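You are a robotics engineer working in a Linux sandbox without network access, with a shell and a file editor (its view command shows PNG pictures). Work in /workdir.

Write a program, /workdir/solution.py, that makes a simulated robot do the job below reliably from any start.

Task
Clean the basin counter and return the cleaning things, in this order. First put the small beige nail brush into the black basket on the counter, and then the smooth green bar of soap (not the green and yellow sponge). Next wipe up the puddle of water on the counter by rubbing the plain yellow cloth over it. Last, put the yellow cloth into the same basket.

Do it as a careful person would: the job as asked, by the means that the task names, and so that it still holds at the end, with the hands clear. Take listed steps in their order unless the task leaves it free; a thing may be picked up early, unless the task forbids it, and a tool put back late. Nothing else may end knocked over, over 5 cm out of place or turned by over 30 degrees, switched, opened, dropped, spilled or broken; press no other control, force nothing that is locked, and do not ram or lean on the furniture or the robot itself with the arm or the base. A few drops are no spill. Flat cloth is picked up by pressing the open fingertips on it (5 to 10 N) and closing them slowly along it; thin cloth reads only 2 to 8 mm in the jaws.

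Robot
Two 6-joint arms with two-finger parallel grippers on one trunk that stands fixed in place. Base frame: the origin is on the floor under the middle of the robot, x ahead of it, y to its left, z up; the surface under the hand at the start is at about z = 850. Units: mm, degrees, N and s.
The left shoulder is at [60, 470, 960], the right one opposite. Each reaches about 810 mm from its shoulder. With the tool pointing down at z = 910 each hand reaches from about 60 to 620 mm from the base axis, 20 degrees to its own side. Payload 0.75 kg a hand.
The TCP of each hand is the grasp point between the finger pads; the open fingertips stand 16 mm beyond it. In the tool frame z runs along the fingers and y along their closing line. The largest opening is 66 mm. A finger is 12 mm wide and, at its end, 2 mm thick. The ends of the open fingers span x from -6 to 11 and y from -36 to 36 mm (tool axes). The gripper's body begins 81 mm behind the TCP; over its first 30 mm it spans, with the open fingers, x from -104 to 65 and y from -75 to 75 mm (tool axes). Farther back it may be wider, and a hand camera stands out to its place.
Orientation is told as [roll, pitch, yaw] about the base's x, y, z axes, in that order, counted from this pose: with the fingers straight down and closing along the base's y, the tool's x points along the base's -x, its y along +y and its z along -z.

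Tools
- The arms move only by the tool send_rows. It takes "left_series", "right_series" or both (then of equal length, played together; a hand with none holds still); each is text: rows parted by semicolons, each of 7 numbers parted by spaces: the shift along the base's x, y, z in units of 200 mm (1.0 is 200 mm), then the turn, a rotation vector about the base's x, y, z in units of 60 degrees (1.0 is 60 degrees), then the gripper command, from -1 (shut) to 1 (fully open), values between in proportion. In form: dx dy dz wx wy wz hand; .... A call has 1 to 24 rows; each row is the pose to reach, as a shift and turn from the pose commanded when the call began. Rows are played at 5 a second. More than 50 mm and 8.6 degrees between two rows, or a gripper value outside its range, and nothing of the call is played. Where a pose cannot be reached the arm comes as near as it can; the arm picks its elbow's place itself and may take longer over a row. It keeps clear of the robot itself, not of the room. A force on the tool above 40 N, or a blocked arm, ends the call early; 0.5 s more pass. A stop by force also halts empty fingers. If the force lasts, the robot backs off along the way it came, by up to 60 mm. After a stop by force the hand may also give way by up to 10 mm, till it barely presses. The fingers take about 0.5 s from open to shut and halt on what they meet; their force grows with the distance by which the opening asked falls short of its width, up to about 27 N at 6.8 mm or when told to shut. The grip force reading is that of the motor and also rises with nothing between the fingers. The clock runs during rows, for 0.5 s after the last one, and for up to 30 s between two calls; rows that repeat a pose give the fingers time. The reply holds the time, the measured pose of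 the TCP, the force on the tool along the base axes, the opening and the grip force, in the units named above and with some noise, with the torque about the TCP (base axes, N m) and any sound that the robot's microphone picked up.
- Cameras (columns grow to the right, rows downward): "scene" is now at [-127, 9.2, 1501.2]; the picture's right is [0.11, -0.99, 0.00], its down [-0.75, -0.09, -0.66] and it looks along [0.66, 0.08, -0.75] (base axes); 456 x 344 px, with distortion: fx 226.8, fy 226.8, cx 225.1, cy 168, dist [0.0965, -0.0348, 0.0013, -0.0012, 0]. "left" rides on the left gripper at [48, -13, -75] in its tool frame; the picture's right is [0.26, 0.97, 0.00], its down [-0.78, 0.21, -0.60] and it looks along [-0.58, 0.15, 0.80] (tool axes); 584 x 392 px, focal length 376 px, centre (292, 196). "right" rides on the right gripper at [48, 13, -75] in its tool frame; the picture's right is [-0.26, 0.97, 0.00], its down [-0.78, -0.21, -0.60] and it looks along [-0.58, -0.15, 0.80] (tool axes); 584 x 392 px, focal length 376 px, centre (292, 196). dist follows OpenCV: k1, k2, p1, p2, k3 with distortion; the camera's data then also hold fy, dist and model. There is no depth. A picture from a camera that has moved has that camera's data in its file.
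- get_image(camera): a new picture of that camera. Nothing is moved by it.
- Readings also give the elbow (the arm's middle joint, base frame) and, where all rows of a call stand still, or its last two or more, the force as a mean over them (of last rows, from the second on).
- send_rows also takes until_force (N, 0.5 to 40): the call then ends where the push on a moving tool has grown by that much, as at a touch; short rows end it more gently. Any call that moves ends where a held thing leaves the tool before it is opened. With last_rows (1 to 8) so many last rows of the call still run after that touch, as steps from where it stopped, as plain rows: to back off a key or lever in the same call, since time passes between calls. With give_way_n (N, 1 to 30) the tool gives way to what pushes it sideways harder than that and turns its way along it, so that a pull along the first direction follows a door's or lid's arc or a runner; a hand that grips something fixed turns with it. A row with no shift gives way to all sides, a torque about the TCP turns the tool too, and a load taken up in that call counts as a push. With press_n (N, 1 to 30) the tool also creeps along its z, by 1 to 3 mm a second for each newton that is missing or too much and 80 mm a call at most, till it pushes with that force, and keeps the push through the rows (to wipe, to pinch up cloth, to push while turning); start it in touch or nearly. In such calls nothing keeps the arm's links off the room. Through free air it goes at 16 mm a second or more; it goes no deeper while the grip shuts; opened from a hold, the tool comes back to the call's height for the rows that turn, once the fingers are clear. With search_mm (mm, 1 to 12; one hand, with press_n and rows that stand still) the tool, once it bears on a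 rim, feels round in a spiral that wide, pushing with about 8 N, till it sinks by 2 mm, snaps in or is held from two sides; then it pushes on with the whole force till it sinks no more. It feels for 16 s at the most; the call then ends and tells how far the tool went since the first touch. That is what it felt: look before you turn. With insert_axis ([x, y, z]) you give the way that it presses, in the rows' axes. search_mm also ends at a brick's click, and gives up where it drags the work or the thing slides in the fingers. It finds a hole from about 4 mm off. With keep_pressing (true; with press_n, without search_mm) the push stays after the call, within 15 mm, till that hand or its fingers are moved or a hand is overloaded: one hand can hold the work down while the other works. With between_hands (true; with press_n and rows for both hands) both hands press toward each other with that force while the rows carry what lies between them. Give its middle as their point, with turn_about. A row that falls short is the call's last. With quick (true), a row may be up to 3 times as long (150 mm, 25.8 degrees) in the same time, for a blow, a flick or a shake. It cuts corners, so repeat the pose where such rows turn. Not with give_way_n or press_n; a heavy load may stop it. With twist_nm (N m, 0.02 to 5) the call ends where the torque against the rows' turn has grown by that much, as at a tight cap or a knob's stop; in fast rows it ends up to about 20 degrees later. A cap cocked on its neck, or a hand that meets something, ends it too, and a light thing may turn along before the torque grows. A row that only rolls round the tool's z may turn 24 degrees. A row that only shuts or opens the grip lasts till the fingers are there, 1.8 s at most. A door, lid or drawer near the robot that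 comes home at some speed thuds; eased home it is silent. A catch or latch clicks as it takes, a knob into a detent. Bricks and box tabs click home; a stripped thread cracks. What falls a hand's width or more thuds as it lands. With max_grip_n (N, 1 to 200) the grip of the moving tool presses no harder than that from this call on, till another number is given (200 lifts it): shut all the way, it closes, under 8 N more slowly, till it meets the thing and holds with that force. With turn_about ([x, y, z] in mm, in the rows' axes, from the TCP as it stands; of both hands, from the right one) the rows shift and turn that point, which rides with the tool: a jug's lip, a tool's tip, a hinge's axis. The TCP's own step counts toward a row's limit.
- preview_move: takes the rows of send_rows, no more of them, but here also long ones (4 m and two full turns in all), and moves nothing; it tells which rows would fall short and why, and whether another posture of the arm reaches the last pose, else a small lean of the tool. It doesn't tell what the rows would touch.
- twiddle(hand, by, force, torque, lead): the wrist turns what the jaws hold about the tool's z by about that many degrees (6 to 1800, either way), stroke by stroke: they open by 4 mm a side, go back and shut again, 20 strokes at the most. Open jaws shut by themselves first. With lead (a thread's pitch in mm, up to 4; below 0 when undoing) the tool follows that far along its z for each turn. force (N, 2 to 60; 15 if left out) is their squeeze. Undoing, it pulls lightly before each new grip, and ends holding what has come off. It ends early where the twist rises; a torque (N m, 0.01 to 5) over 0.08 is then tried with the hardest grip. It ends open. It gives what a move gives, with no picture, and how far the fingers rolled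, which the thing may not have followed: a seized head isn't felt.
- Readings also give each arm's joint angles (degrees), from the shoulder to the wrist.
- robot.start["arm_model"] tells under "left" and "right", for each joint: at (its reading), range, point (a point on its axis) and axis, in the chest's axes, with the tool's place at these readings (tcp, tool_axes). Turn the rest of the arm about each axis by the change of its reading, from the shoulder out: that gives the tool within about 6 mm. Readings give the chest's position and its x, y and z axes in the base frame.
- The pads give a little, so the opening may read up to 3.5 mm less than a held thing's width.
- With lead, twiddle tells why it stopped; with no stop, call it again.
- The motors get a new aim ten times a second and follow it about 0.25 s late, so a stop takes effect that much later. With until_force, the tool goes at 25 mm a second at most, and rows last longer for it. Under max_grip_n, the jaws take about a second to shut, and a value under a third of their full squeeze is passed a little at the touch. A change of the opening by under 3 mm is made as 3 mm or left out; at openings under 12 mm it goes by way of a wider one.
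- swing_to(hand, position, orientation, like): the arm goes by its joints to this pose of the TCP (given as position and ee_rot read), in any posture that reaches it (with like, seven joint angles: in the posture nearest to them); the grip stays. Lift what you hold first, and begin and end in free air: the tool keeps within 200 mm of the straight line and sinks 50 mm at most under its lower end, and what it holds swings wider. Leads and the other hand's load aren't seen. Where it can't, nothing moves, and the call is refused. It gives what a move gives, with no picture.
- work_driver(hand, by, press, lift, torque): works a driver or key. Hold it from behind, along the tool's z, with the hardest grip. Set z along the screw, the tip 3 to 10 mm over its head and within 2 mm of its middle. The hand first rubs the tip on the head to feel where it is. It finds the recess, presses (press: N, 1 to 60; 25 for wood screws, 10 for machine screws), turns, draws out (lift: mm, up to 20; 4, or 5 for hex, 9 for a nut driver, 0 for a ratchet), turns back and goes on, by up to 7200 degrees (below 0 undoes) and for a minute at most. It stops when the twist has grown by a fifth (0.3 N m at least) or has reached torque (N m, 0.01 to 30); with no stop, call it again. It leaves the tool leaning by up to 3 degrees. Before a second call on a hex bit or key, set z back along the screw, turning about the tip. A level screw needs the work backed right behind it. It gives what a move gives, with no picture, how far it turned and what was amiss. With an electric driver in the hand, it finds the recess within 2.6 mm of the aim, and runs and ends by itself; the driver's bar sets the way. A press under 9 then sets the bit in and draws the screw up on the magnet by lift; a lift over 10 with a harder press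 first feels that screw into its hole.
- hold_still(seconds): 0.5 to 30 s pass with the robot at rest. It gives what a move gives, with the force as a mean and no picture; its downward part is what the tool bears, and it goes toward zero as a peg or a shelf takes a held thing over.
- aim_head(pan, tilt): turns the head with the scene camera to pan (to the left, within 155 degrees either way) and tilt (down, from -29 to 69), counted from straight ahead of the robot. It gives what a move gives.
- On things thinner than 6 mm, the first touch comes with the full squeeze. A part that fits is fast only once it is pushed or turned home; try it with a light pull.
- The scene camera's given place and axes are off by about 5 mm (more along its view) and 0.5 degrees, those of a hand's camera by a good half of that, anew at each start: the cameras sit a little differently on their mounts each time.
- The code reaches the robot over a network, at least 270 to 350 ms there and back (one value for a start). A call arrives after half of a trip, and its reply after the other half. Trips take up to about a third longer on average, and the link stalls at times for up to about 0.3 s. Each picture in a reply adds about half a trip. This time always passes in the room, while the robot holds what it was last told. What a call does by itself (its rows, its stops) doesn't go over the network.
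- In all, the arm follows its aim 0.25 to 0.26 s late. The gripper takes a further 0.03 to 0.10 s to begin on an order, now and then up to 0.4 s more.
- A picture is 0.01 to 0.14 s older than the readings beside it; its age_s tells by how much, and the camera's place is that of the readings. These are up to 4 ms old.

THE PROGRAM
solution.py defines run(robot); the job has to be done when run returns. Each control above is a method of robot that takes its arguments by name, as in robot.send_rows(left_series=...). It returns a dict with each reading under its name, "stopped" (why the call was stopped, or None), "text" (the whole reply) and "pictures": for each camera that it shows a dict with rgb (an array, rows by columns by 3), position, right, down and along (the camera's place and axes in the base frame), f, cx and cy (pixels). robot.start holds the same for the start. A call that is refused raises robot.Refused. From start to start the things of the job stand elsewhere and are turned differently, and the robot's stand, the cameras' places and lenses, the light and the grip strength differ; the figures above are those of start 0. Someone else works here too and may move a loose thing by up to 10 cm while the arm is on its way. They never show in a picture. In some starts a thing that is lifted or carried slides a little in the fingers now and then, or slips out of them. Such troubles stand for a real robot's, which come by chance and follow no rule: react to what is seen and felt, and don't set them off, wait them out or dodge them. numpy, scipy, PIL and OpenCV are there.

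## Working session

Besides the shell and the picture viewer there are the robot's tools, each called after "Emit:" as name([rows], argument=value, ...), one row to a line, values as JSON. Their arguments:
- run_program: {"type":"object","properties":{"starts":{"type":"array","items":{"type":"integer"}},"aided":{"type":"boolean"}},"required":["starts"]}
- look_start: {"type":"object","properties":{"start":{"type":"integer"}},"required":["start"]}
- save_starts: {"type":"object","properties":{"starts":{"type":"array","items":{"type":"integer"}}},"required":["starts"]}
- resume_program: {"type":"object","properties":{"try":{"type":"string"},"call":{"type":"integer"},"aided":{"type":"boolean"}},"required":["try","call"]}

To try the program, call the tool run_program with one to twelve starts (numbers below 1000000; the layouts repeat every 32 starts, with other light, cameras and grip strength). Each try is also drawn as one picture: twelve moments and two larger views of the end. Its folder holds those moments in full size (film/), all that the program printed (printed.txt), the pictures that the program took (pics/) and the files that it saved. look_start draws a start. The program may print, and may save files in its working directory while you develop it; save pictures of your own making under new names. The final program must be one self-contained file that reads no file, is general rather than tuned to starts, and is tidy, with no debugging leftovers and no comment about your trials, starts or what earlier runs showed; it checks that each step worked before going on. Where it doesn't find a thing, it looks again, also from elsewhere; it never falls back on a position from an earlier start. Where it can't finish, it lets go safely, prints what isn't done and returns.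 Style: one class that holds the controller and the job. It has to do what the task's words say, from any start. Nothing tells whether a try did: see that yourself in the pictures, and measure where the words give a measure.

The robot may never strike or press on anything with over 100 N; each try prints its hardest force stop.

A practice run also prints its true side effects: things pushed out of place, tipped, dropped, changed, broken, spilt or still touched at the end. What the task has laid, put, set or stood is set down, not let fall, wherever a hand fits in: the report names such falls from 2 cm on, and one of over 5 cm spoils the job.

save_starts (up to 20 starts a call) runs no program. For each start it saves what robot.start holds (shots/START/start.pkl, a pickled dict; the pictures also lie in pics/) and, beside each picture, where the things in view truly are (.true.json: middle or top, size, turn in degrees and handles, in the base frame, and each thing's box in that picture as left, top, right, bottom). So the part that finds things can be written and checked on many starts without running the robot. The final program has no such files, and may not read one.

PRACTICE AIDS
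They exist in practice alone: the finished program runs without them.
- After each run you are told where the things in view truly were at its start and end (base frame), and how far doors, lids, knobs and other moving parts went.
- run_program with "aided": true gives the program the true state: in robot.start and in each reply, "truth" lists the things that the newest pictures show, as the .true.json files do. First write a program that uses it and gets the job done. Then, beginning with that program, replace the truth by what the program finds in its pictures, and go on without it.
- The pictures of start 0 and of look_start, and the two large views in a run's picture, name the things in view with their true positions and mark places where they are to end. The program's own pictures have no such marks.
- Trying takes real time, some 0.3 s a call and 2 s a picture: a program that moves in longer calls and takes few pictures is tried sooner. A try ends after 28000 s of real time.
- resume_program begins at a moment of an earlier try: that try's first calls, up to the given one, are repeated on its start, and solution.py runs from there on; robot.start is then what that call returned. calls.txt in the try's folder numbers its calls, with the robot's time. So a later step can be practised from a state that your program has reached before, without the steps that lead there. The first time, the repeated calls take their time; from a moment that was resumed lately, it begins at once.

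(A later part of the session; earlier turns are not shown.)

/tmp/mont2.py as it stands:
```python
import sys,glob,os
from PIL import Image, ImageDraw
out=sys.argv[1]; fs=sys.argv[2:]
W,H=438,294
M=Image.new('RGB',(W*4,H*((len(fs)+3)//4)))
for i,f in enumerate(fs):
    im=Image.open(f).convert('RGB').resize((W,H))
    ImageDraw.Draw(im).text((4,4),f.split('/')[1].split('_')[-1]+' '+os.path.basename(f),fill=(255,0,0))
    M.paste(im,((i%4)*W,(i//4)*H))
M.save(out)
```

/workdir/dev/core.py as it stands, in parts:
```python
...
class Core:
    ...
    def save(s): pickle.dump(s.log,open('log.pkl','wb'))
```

View /tmp/m_right.png

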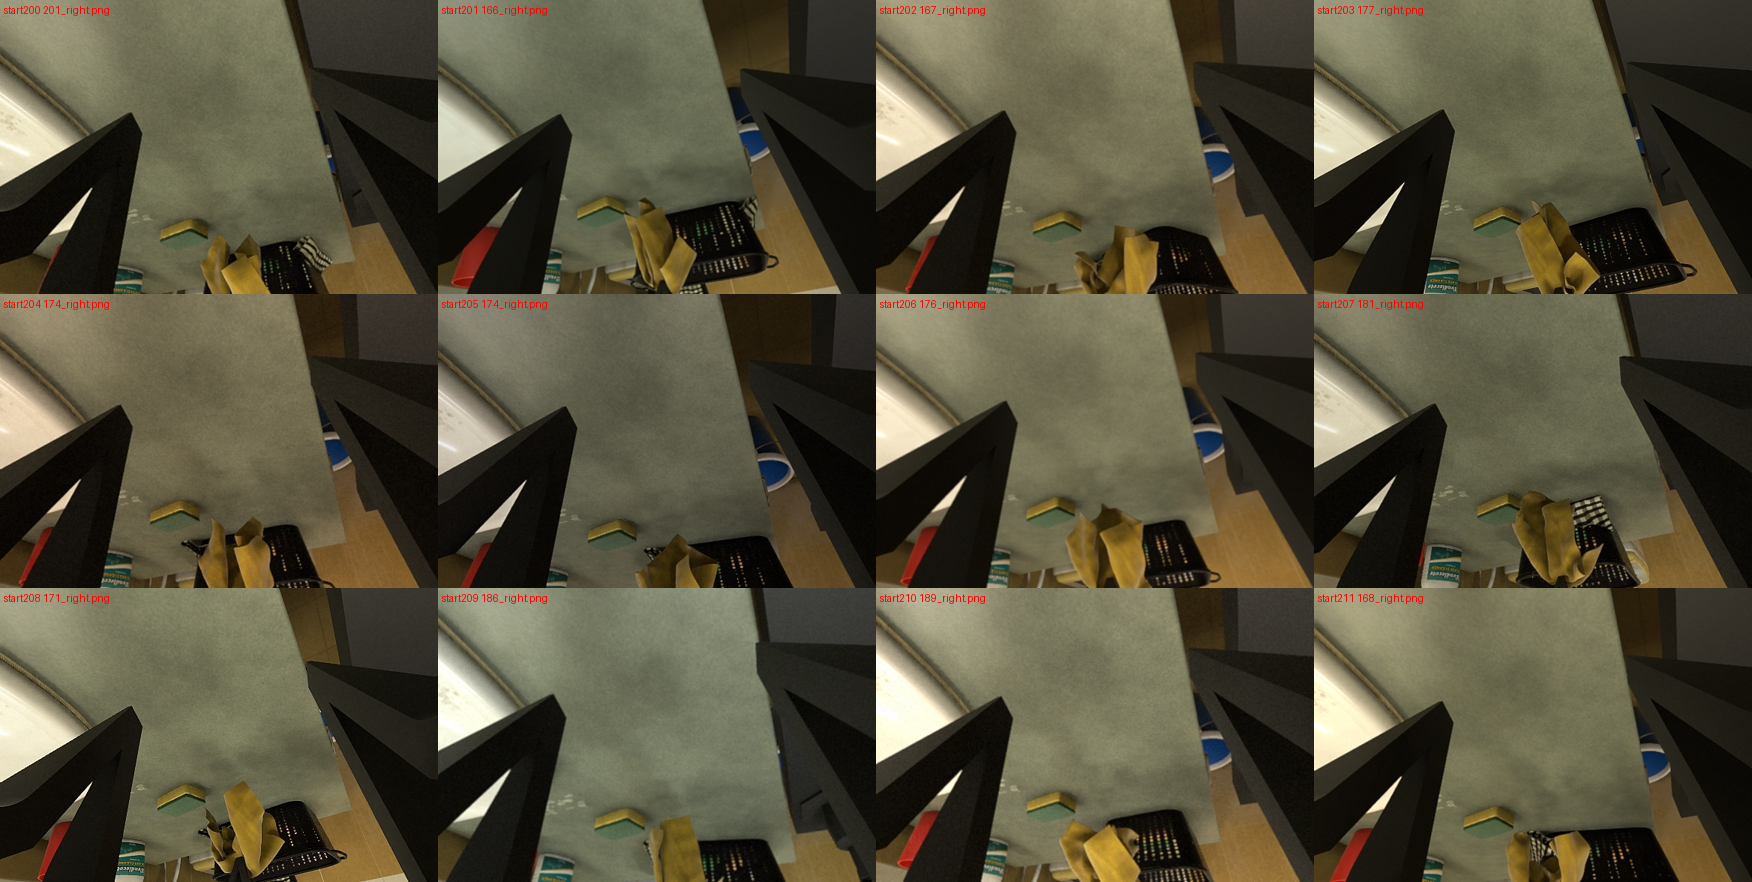

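View /tmp/m_left.png

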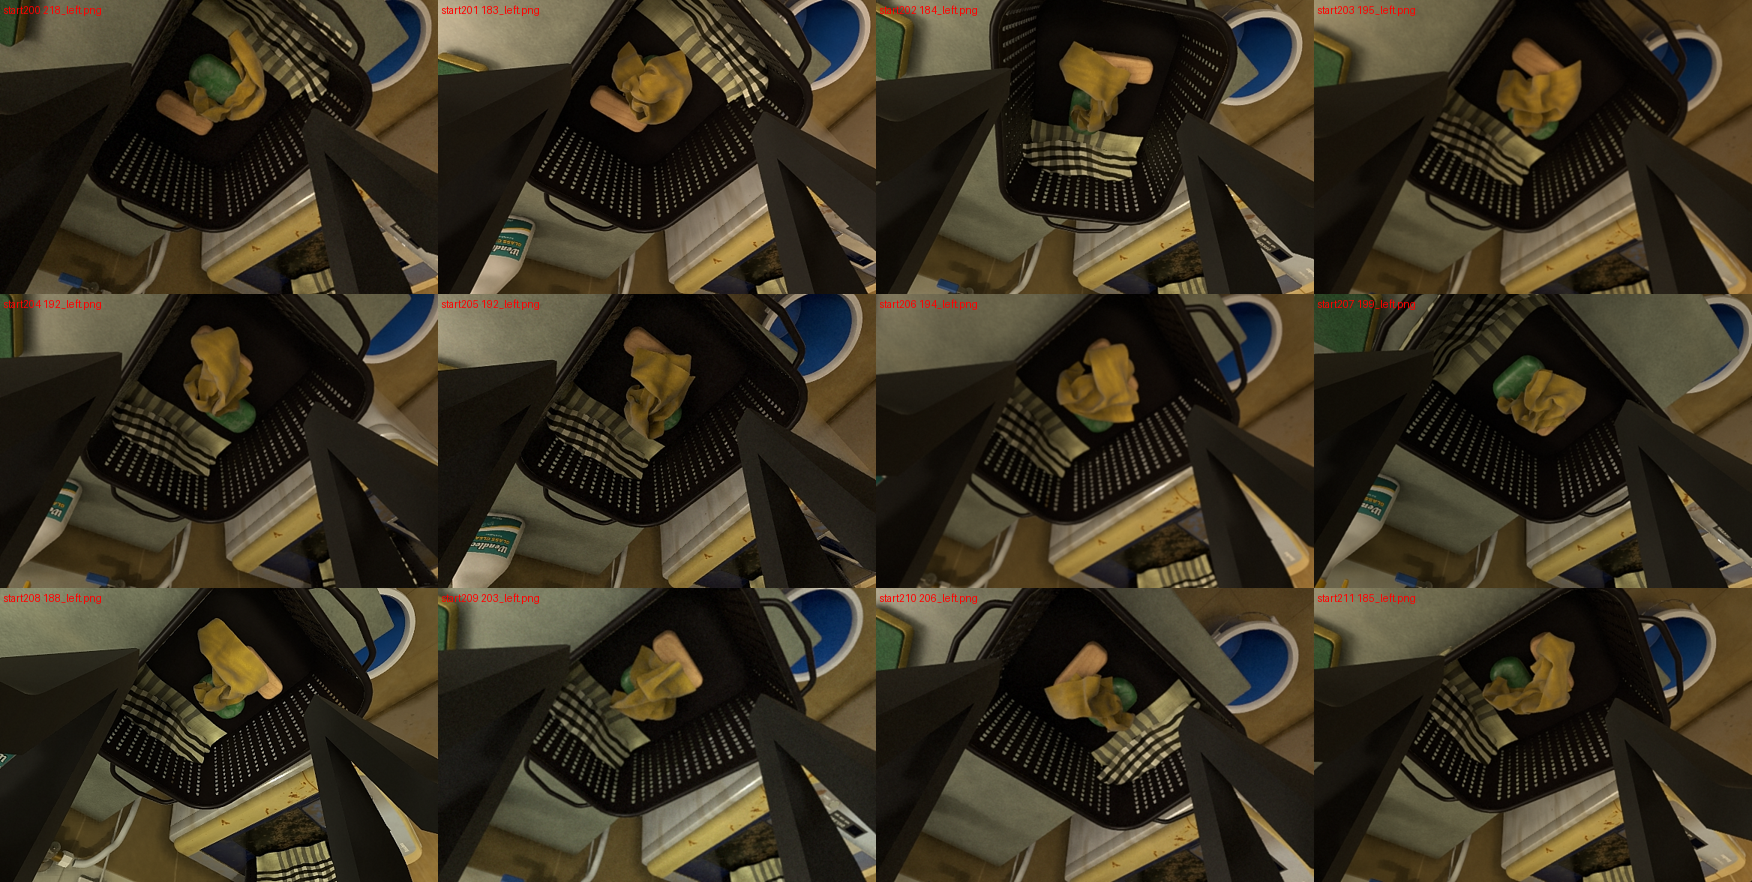

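View /workdir/runs/041_start200/film.png

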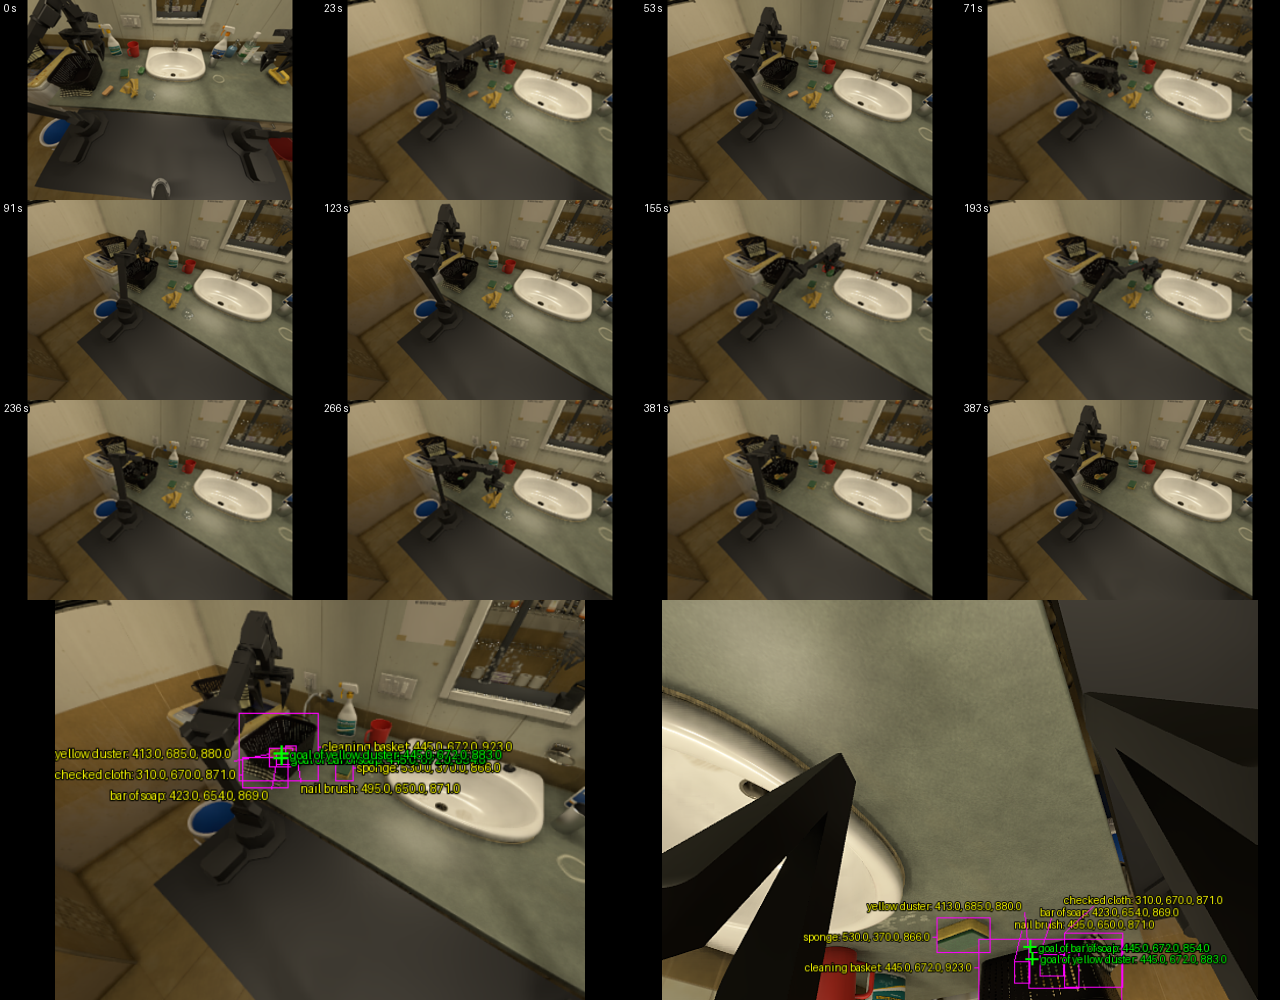

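```bash
cd /workdir && cmp solution.py runs/041_start200/solution.py && echo same && python3 - <<'E'
import glob,os
from PIL import Image, ImageDraw
W,H=438,294
runs=sorted(glob.glob('runs/041_start*'))
M=Image.new('RGB',(W*4,H*3))
for i,r in enumerate(runs):
    fs=sorted(glob.glob(r+'/pics/*_right.png'), key=lambda f:int(os.path.basename(f).split('_')[0]))
    print(r,[os.path.basename(f) for f in fs])
    im=Image.open(fs[1]).convert('RGB').resize((W,H))
    ImageDraw.Draw(im).text((4,4),r.split('_')[-1]+' '+os.path.basename(fs[1]),fill=(255,0,0))
    M.paste(im,((i%4)*W,(i//4)*H))
M.save('/tmp/m_before.png')
E
cd runs/041_start200/pics && python3 /tmp/mont2.py /tmp/m_200.png 087_left.png 095_left.png 116_scene.png 118_left.png 122_left.png 129_left.png 142_scene.png 156_left.png; cd ..; ls film; cut -c1-200 calls.txt | sed -n 104,135p; cat printed.txt
```

```text
same
runs/041_start200 ['000_right.png', '033_right.png', '201_right.png']
runs/041_start201 ['000_right.png', '033_right.png', '166_right.png']
runs/041_start202 ['000_right.png', '033_right.png', '167_right.png']
runs/041_start203 ['000_right.png', '033_right.png', '177_right.png']
runs/041_start204 ['000_right.png', '033_right.png', '174_right.png']
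runs/041_start205 ['000_right.png', '036_right.png', '174_right.png']
runs/041_start206 ['000_right.png', '033_right.png', '176_right.png']
runs/041_start207 ['000_right.png', '033_right.png', '181_right.png']
runs/041_start208 ['000_right.png', '033_right.png', '171_right.png']
runs/041_start209 ['000_right.png', '033_right.png', '186_right.png']
runs/041_start210 ['000_right.png', '033_right.png', '171_right.png', '189_right.png']
runs/041_start211 ['000_right.png', '033_right.png', '168_right.png']
00_0s.png
01_23s.png
02_53s.png
03_71s.png
04_91s.png
05_123s.png
06_155s.png
07_193s.png
08_236s.png
09_266s.png
10_381s.png
11_387s.png
104 196.3 s send_rows
105 196.6 s get_image
106 198.6 s send_rows
107 200.4 s send_rows
108 202.2 s send_rows
109 204.2 s send_rows
110 209.7 s send_rows
111 213.1 s send_rows
112 214.7 s send_rows
113 220.1 s send_rows
114 221.7 s send_rows
115 223.3 s send_rows
116 223.6 s get_image
117 226.8 s send_rows
118 228.6 s send_rows
119 230.4 s send_rows
120 232.2 s send_rows
121 234.1 s send_rows
122 235.9 s send_rows
123 237.7 s send_rows
124 239.9 s send_rows
125 243.1 s send_rows
126 244.7 s send_rows
127 248.6 s send_rows
128 248.8 s get_image
129 250.6 s get_image
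130 251.1 s get_image
131 254.8 s send_rows
132 255.1 s get_image
133 258.0 s send_rows
134 260.2 s send_rows
135 262.0 s send_rows
Mishap: a move was stopped (stopped in row 5 (left hand): the force on the tool passed its limit at 40 N (the readings are from after the stop); the commanded pose is now the measured one).
All done.Traceback (most recent call last):
  File "/tmp/mont2.py", line 8, in <module>
    ImageDraw.Draw(im).text((4,4),f.split('/')[1].split('_')[-1]+' '+os.path.basename(f),fill=(255,0,0))
                                  ~~~~~~~~~~~~^^^
IndexError: list index out of range
```

```bash
cd /workdir && P=runs/041_start200/pics && python3 /tmp/mont2.py /tmp/m_200.png $P/087_left.png $P/095_left.png $P/116_scene.png $P/118_left.png $P/122_left.png $P/129_left.png $P/142_scene.png runs/041_start200/film/06_155s.png && echo ok
```

```text
ok
```

View /tmp/m_before.png

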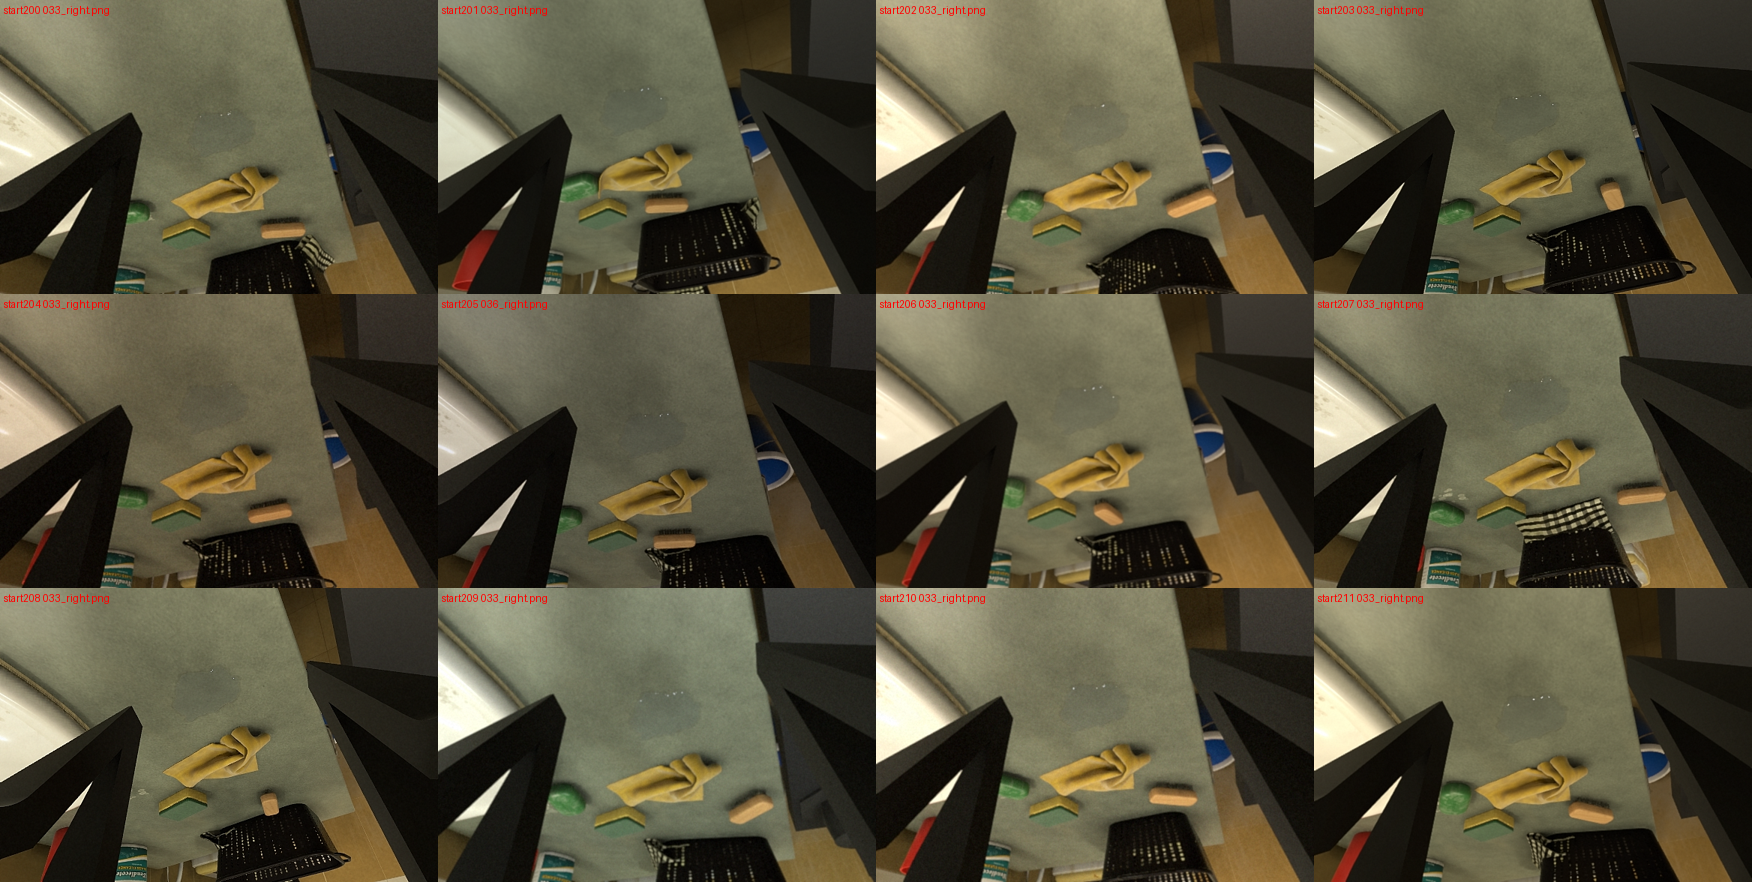

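View /tmp/m_200.png

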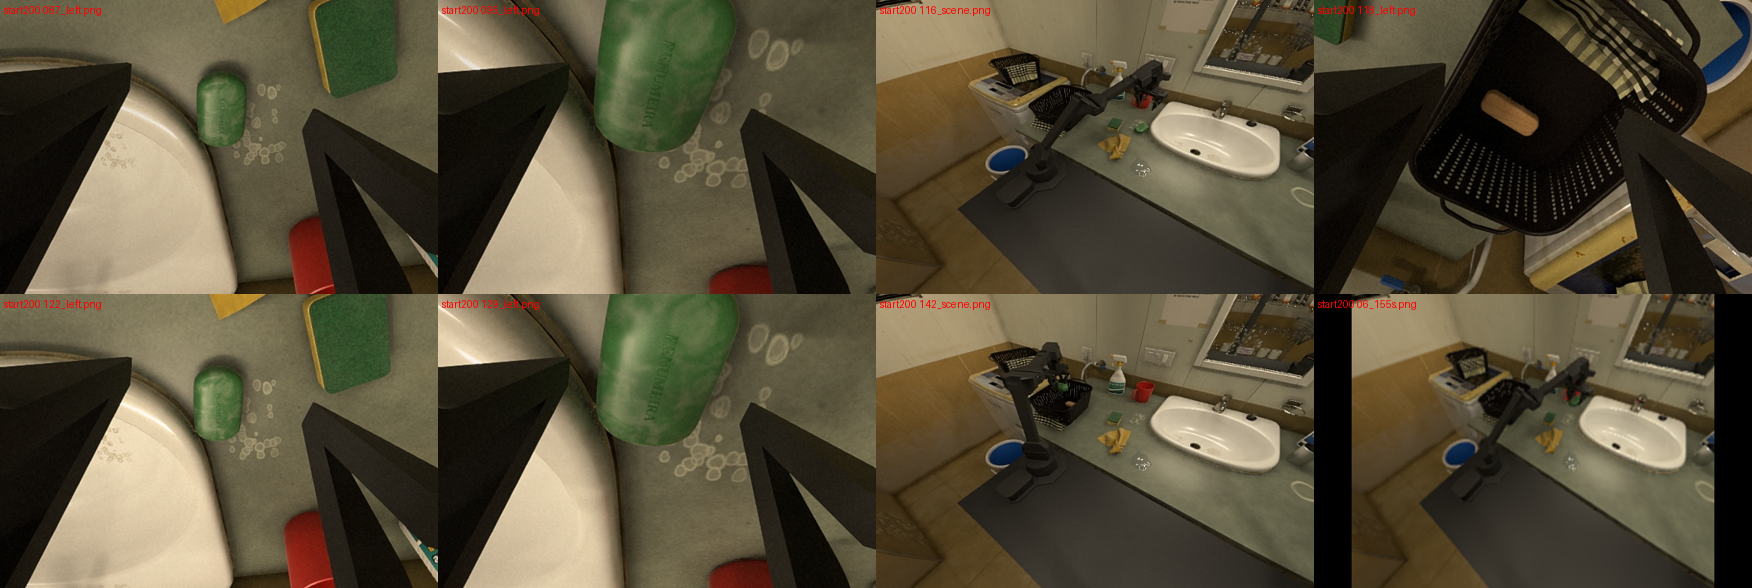

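```bash
cd /workdir && cp solution.py old/solution_final_041.py && cat > solution.py <<'E'
def run(robot):
    print(robot.start["stopped"])
    print(robot.start["text"])
E
echo ok
```

```text
ok
```

Emit:
resume_program(try="041_start200", call=84)

```text
start 200: the program ran to its end; ended at 158 s after 0 calls; force stops 1, the hardest at 40 N; side effects: soap is still touched; picture: runs/042_start200/film.png
truly, at the start (base frame, mm): nail brush middle [326.0, 441.0, 867.0], turned 158.0 degrees; bar of soap middle [582.0, 230.0, 865.0], turned -11.0 degrees; yellow duster middle [367.0, 268.0, 865.0], its own corners [[311.0, 261.0, 851.0], [378.0, 270.0, 851.0], [495.0, 247.0, 852.0], [342.0, 368.0, 852.0]], 42% lying open; cleaning basket middle [445.0, 672.0, 923.0], turned 6.0 degrees; sponge middle [530.0, 370.0, 866.0]
truly, at the end (base frame, mm): nail brush middle [496.0, 650.0, 871.0], turned -84.0 degrees; cleaning basket top [445.0, 672.0, 854.0], turned 6.0 degrees; bar of soap middle [564.0, 237.0, 1041.0], turned -10.0 degrees; yellow duster middle [367.0, 268.0, 865.0], its own corners [[311.0, 261.0, 851.0], [378.0, 270.0, 851.0], [495.0, 247.0, 852.0], [342.0, 368.0, 852.0]], 42% lying open; cleaning basket middle [445.0, 672.0, 923.0], turned 6.0 degrees; sponge middle [530.0, 370.0, 866.0]; red bath mug middle [814.0, 349.0, 908.0], turned 150.0 degrees; fan switch middle [935.0, 308.0, 1106.0], turned to 8.0 degrees (shut 8.0, open -8.0); glass spray middle [820.0, 530.0, 985.0], turned -70.0 degrees; basin tap middle [882.0, -70.0, 989.0], turned to 0.0 degrees (shut 0.0, open 90.0)
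truly, parts that move: top left drawer slides from 0 (shut) to 420 (open) mm: 0 at the start, 0 to 0 on the way, 0 at the end; fan switch turns from 8 (shut) to -8 (open) degrees: 8 at the start, 8 to 8 on the way, 8 at the end; mirror light switch turns from 8 (shut) to -8 (open) degrees: -8 at the start, -8 to -8 on the way, -8 at the end; room light switch turns from 8 (shut) to -8 (open) degrees: -8 at the start, -8 to -8 on the way, -8 at the end; basin tap turns from 0 (shut) to 90 (open) degrees: 0 at the start, 0 to 0 on the way, 0 at the end
stopped in row 5 (left hand): the force on the tool passed its limit at 40 N (the readings are from after the stop); the commanded pose is now the measured one
clock: 157.4
left_position: [563.3, 230.8, 1042.8]
left_ee_rot: [3.7, -10.2, -10.0]
left_wrist_force: [-11.8, 5.6, -8.1]
left_ft_torque: [-0.06, -0.41, -0.02]
left_gripper_width: 52.1
left_finger_force: 32.9
left_joint angles: [27.8, 40.9, 0.0, 31.4, -6.7, 99.1, 16.5]
left_elbow: [274.0, 357.2, 1147.8]
right_position: [231.3, -286.3, 1118.8]
right_ee_rot: [0.1, -15.4, 80.3]
right_wrist_force: [-0.4, -0.1, 0.7]
right_ft_torque: [-0.02, -0.02, -0.02]
right_gripper_width: 66.0
right_finger_force: 0.0
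right_joint angles: [39.0, -27.4, 0.0, 106.3, 10.1, 89.5, -40.4]
right_elbow: [-5.9, -524.1, 1254.0]
left joints allow a turn about the tool's z of: [190.0, -150.0]
chest position: [0.0, -0.3, 960.0]
chest axes: [[1.0, 0.0, 0.0], [0.0, 1.0, 0.0], [0.0, 0.0, 1.0]]
head pan, tilt: [34.9, 48.1]
stops so far: 1, the hardest at 40 N
stopped in row 5 (left hand): the force on the tool passed its limit at 40 N (the readings are from after the stop); the commanded pose is now the measured one
```

```bash
cd /workdir && cp old/solution_final_041.py solution.py && for d in runs/041_start*; do cmp solution.py $d/solution.py || echo DIFF $d; done; python3 -c "import solution; print(solution.run, len(open('solution.py').read().splitlines()))"; grep -c "^class " solution.py; grep -n "truth\|pickle\|open(\|np.load\|imread\|imwrite" solution.py; cat runs/041_start*/printed.txt | sed 's/All done\./All done.\n/g' | sort | uniq -c
```

```text
<function run at 0x7f4e6b695bc0> 1291
1
     12 
     12 All done.
      1 Mishap: a move was stopped (stopped in row 5 (left hand): the force on the tool passed its limit at 40 N (the readings are from after the stop); the commanded pose is now the measured one).
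```

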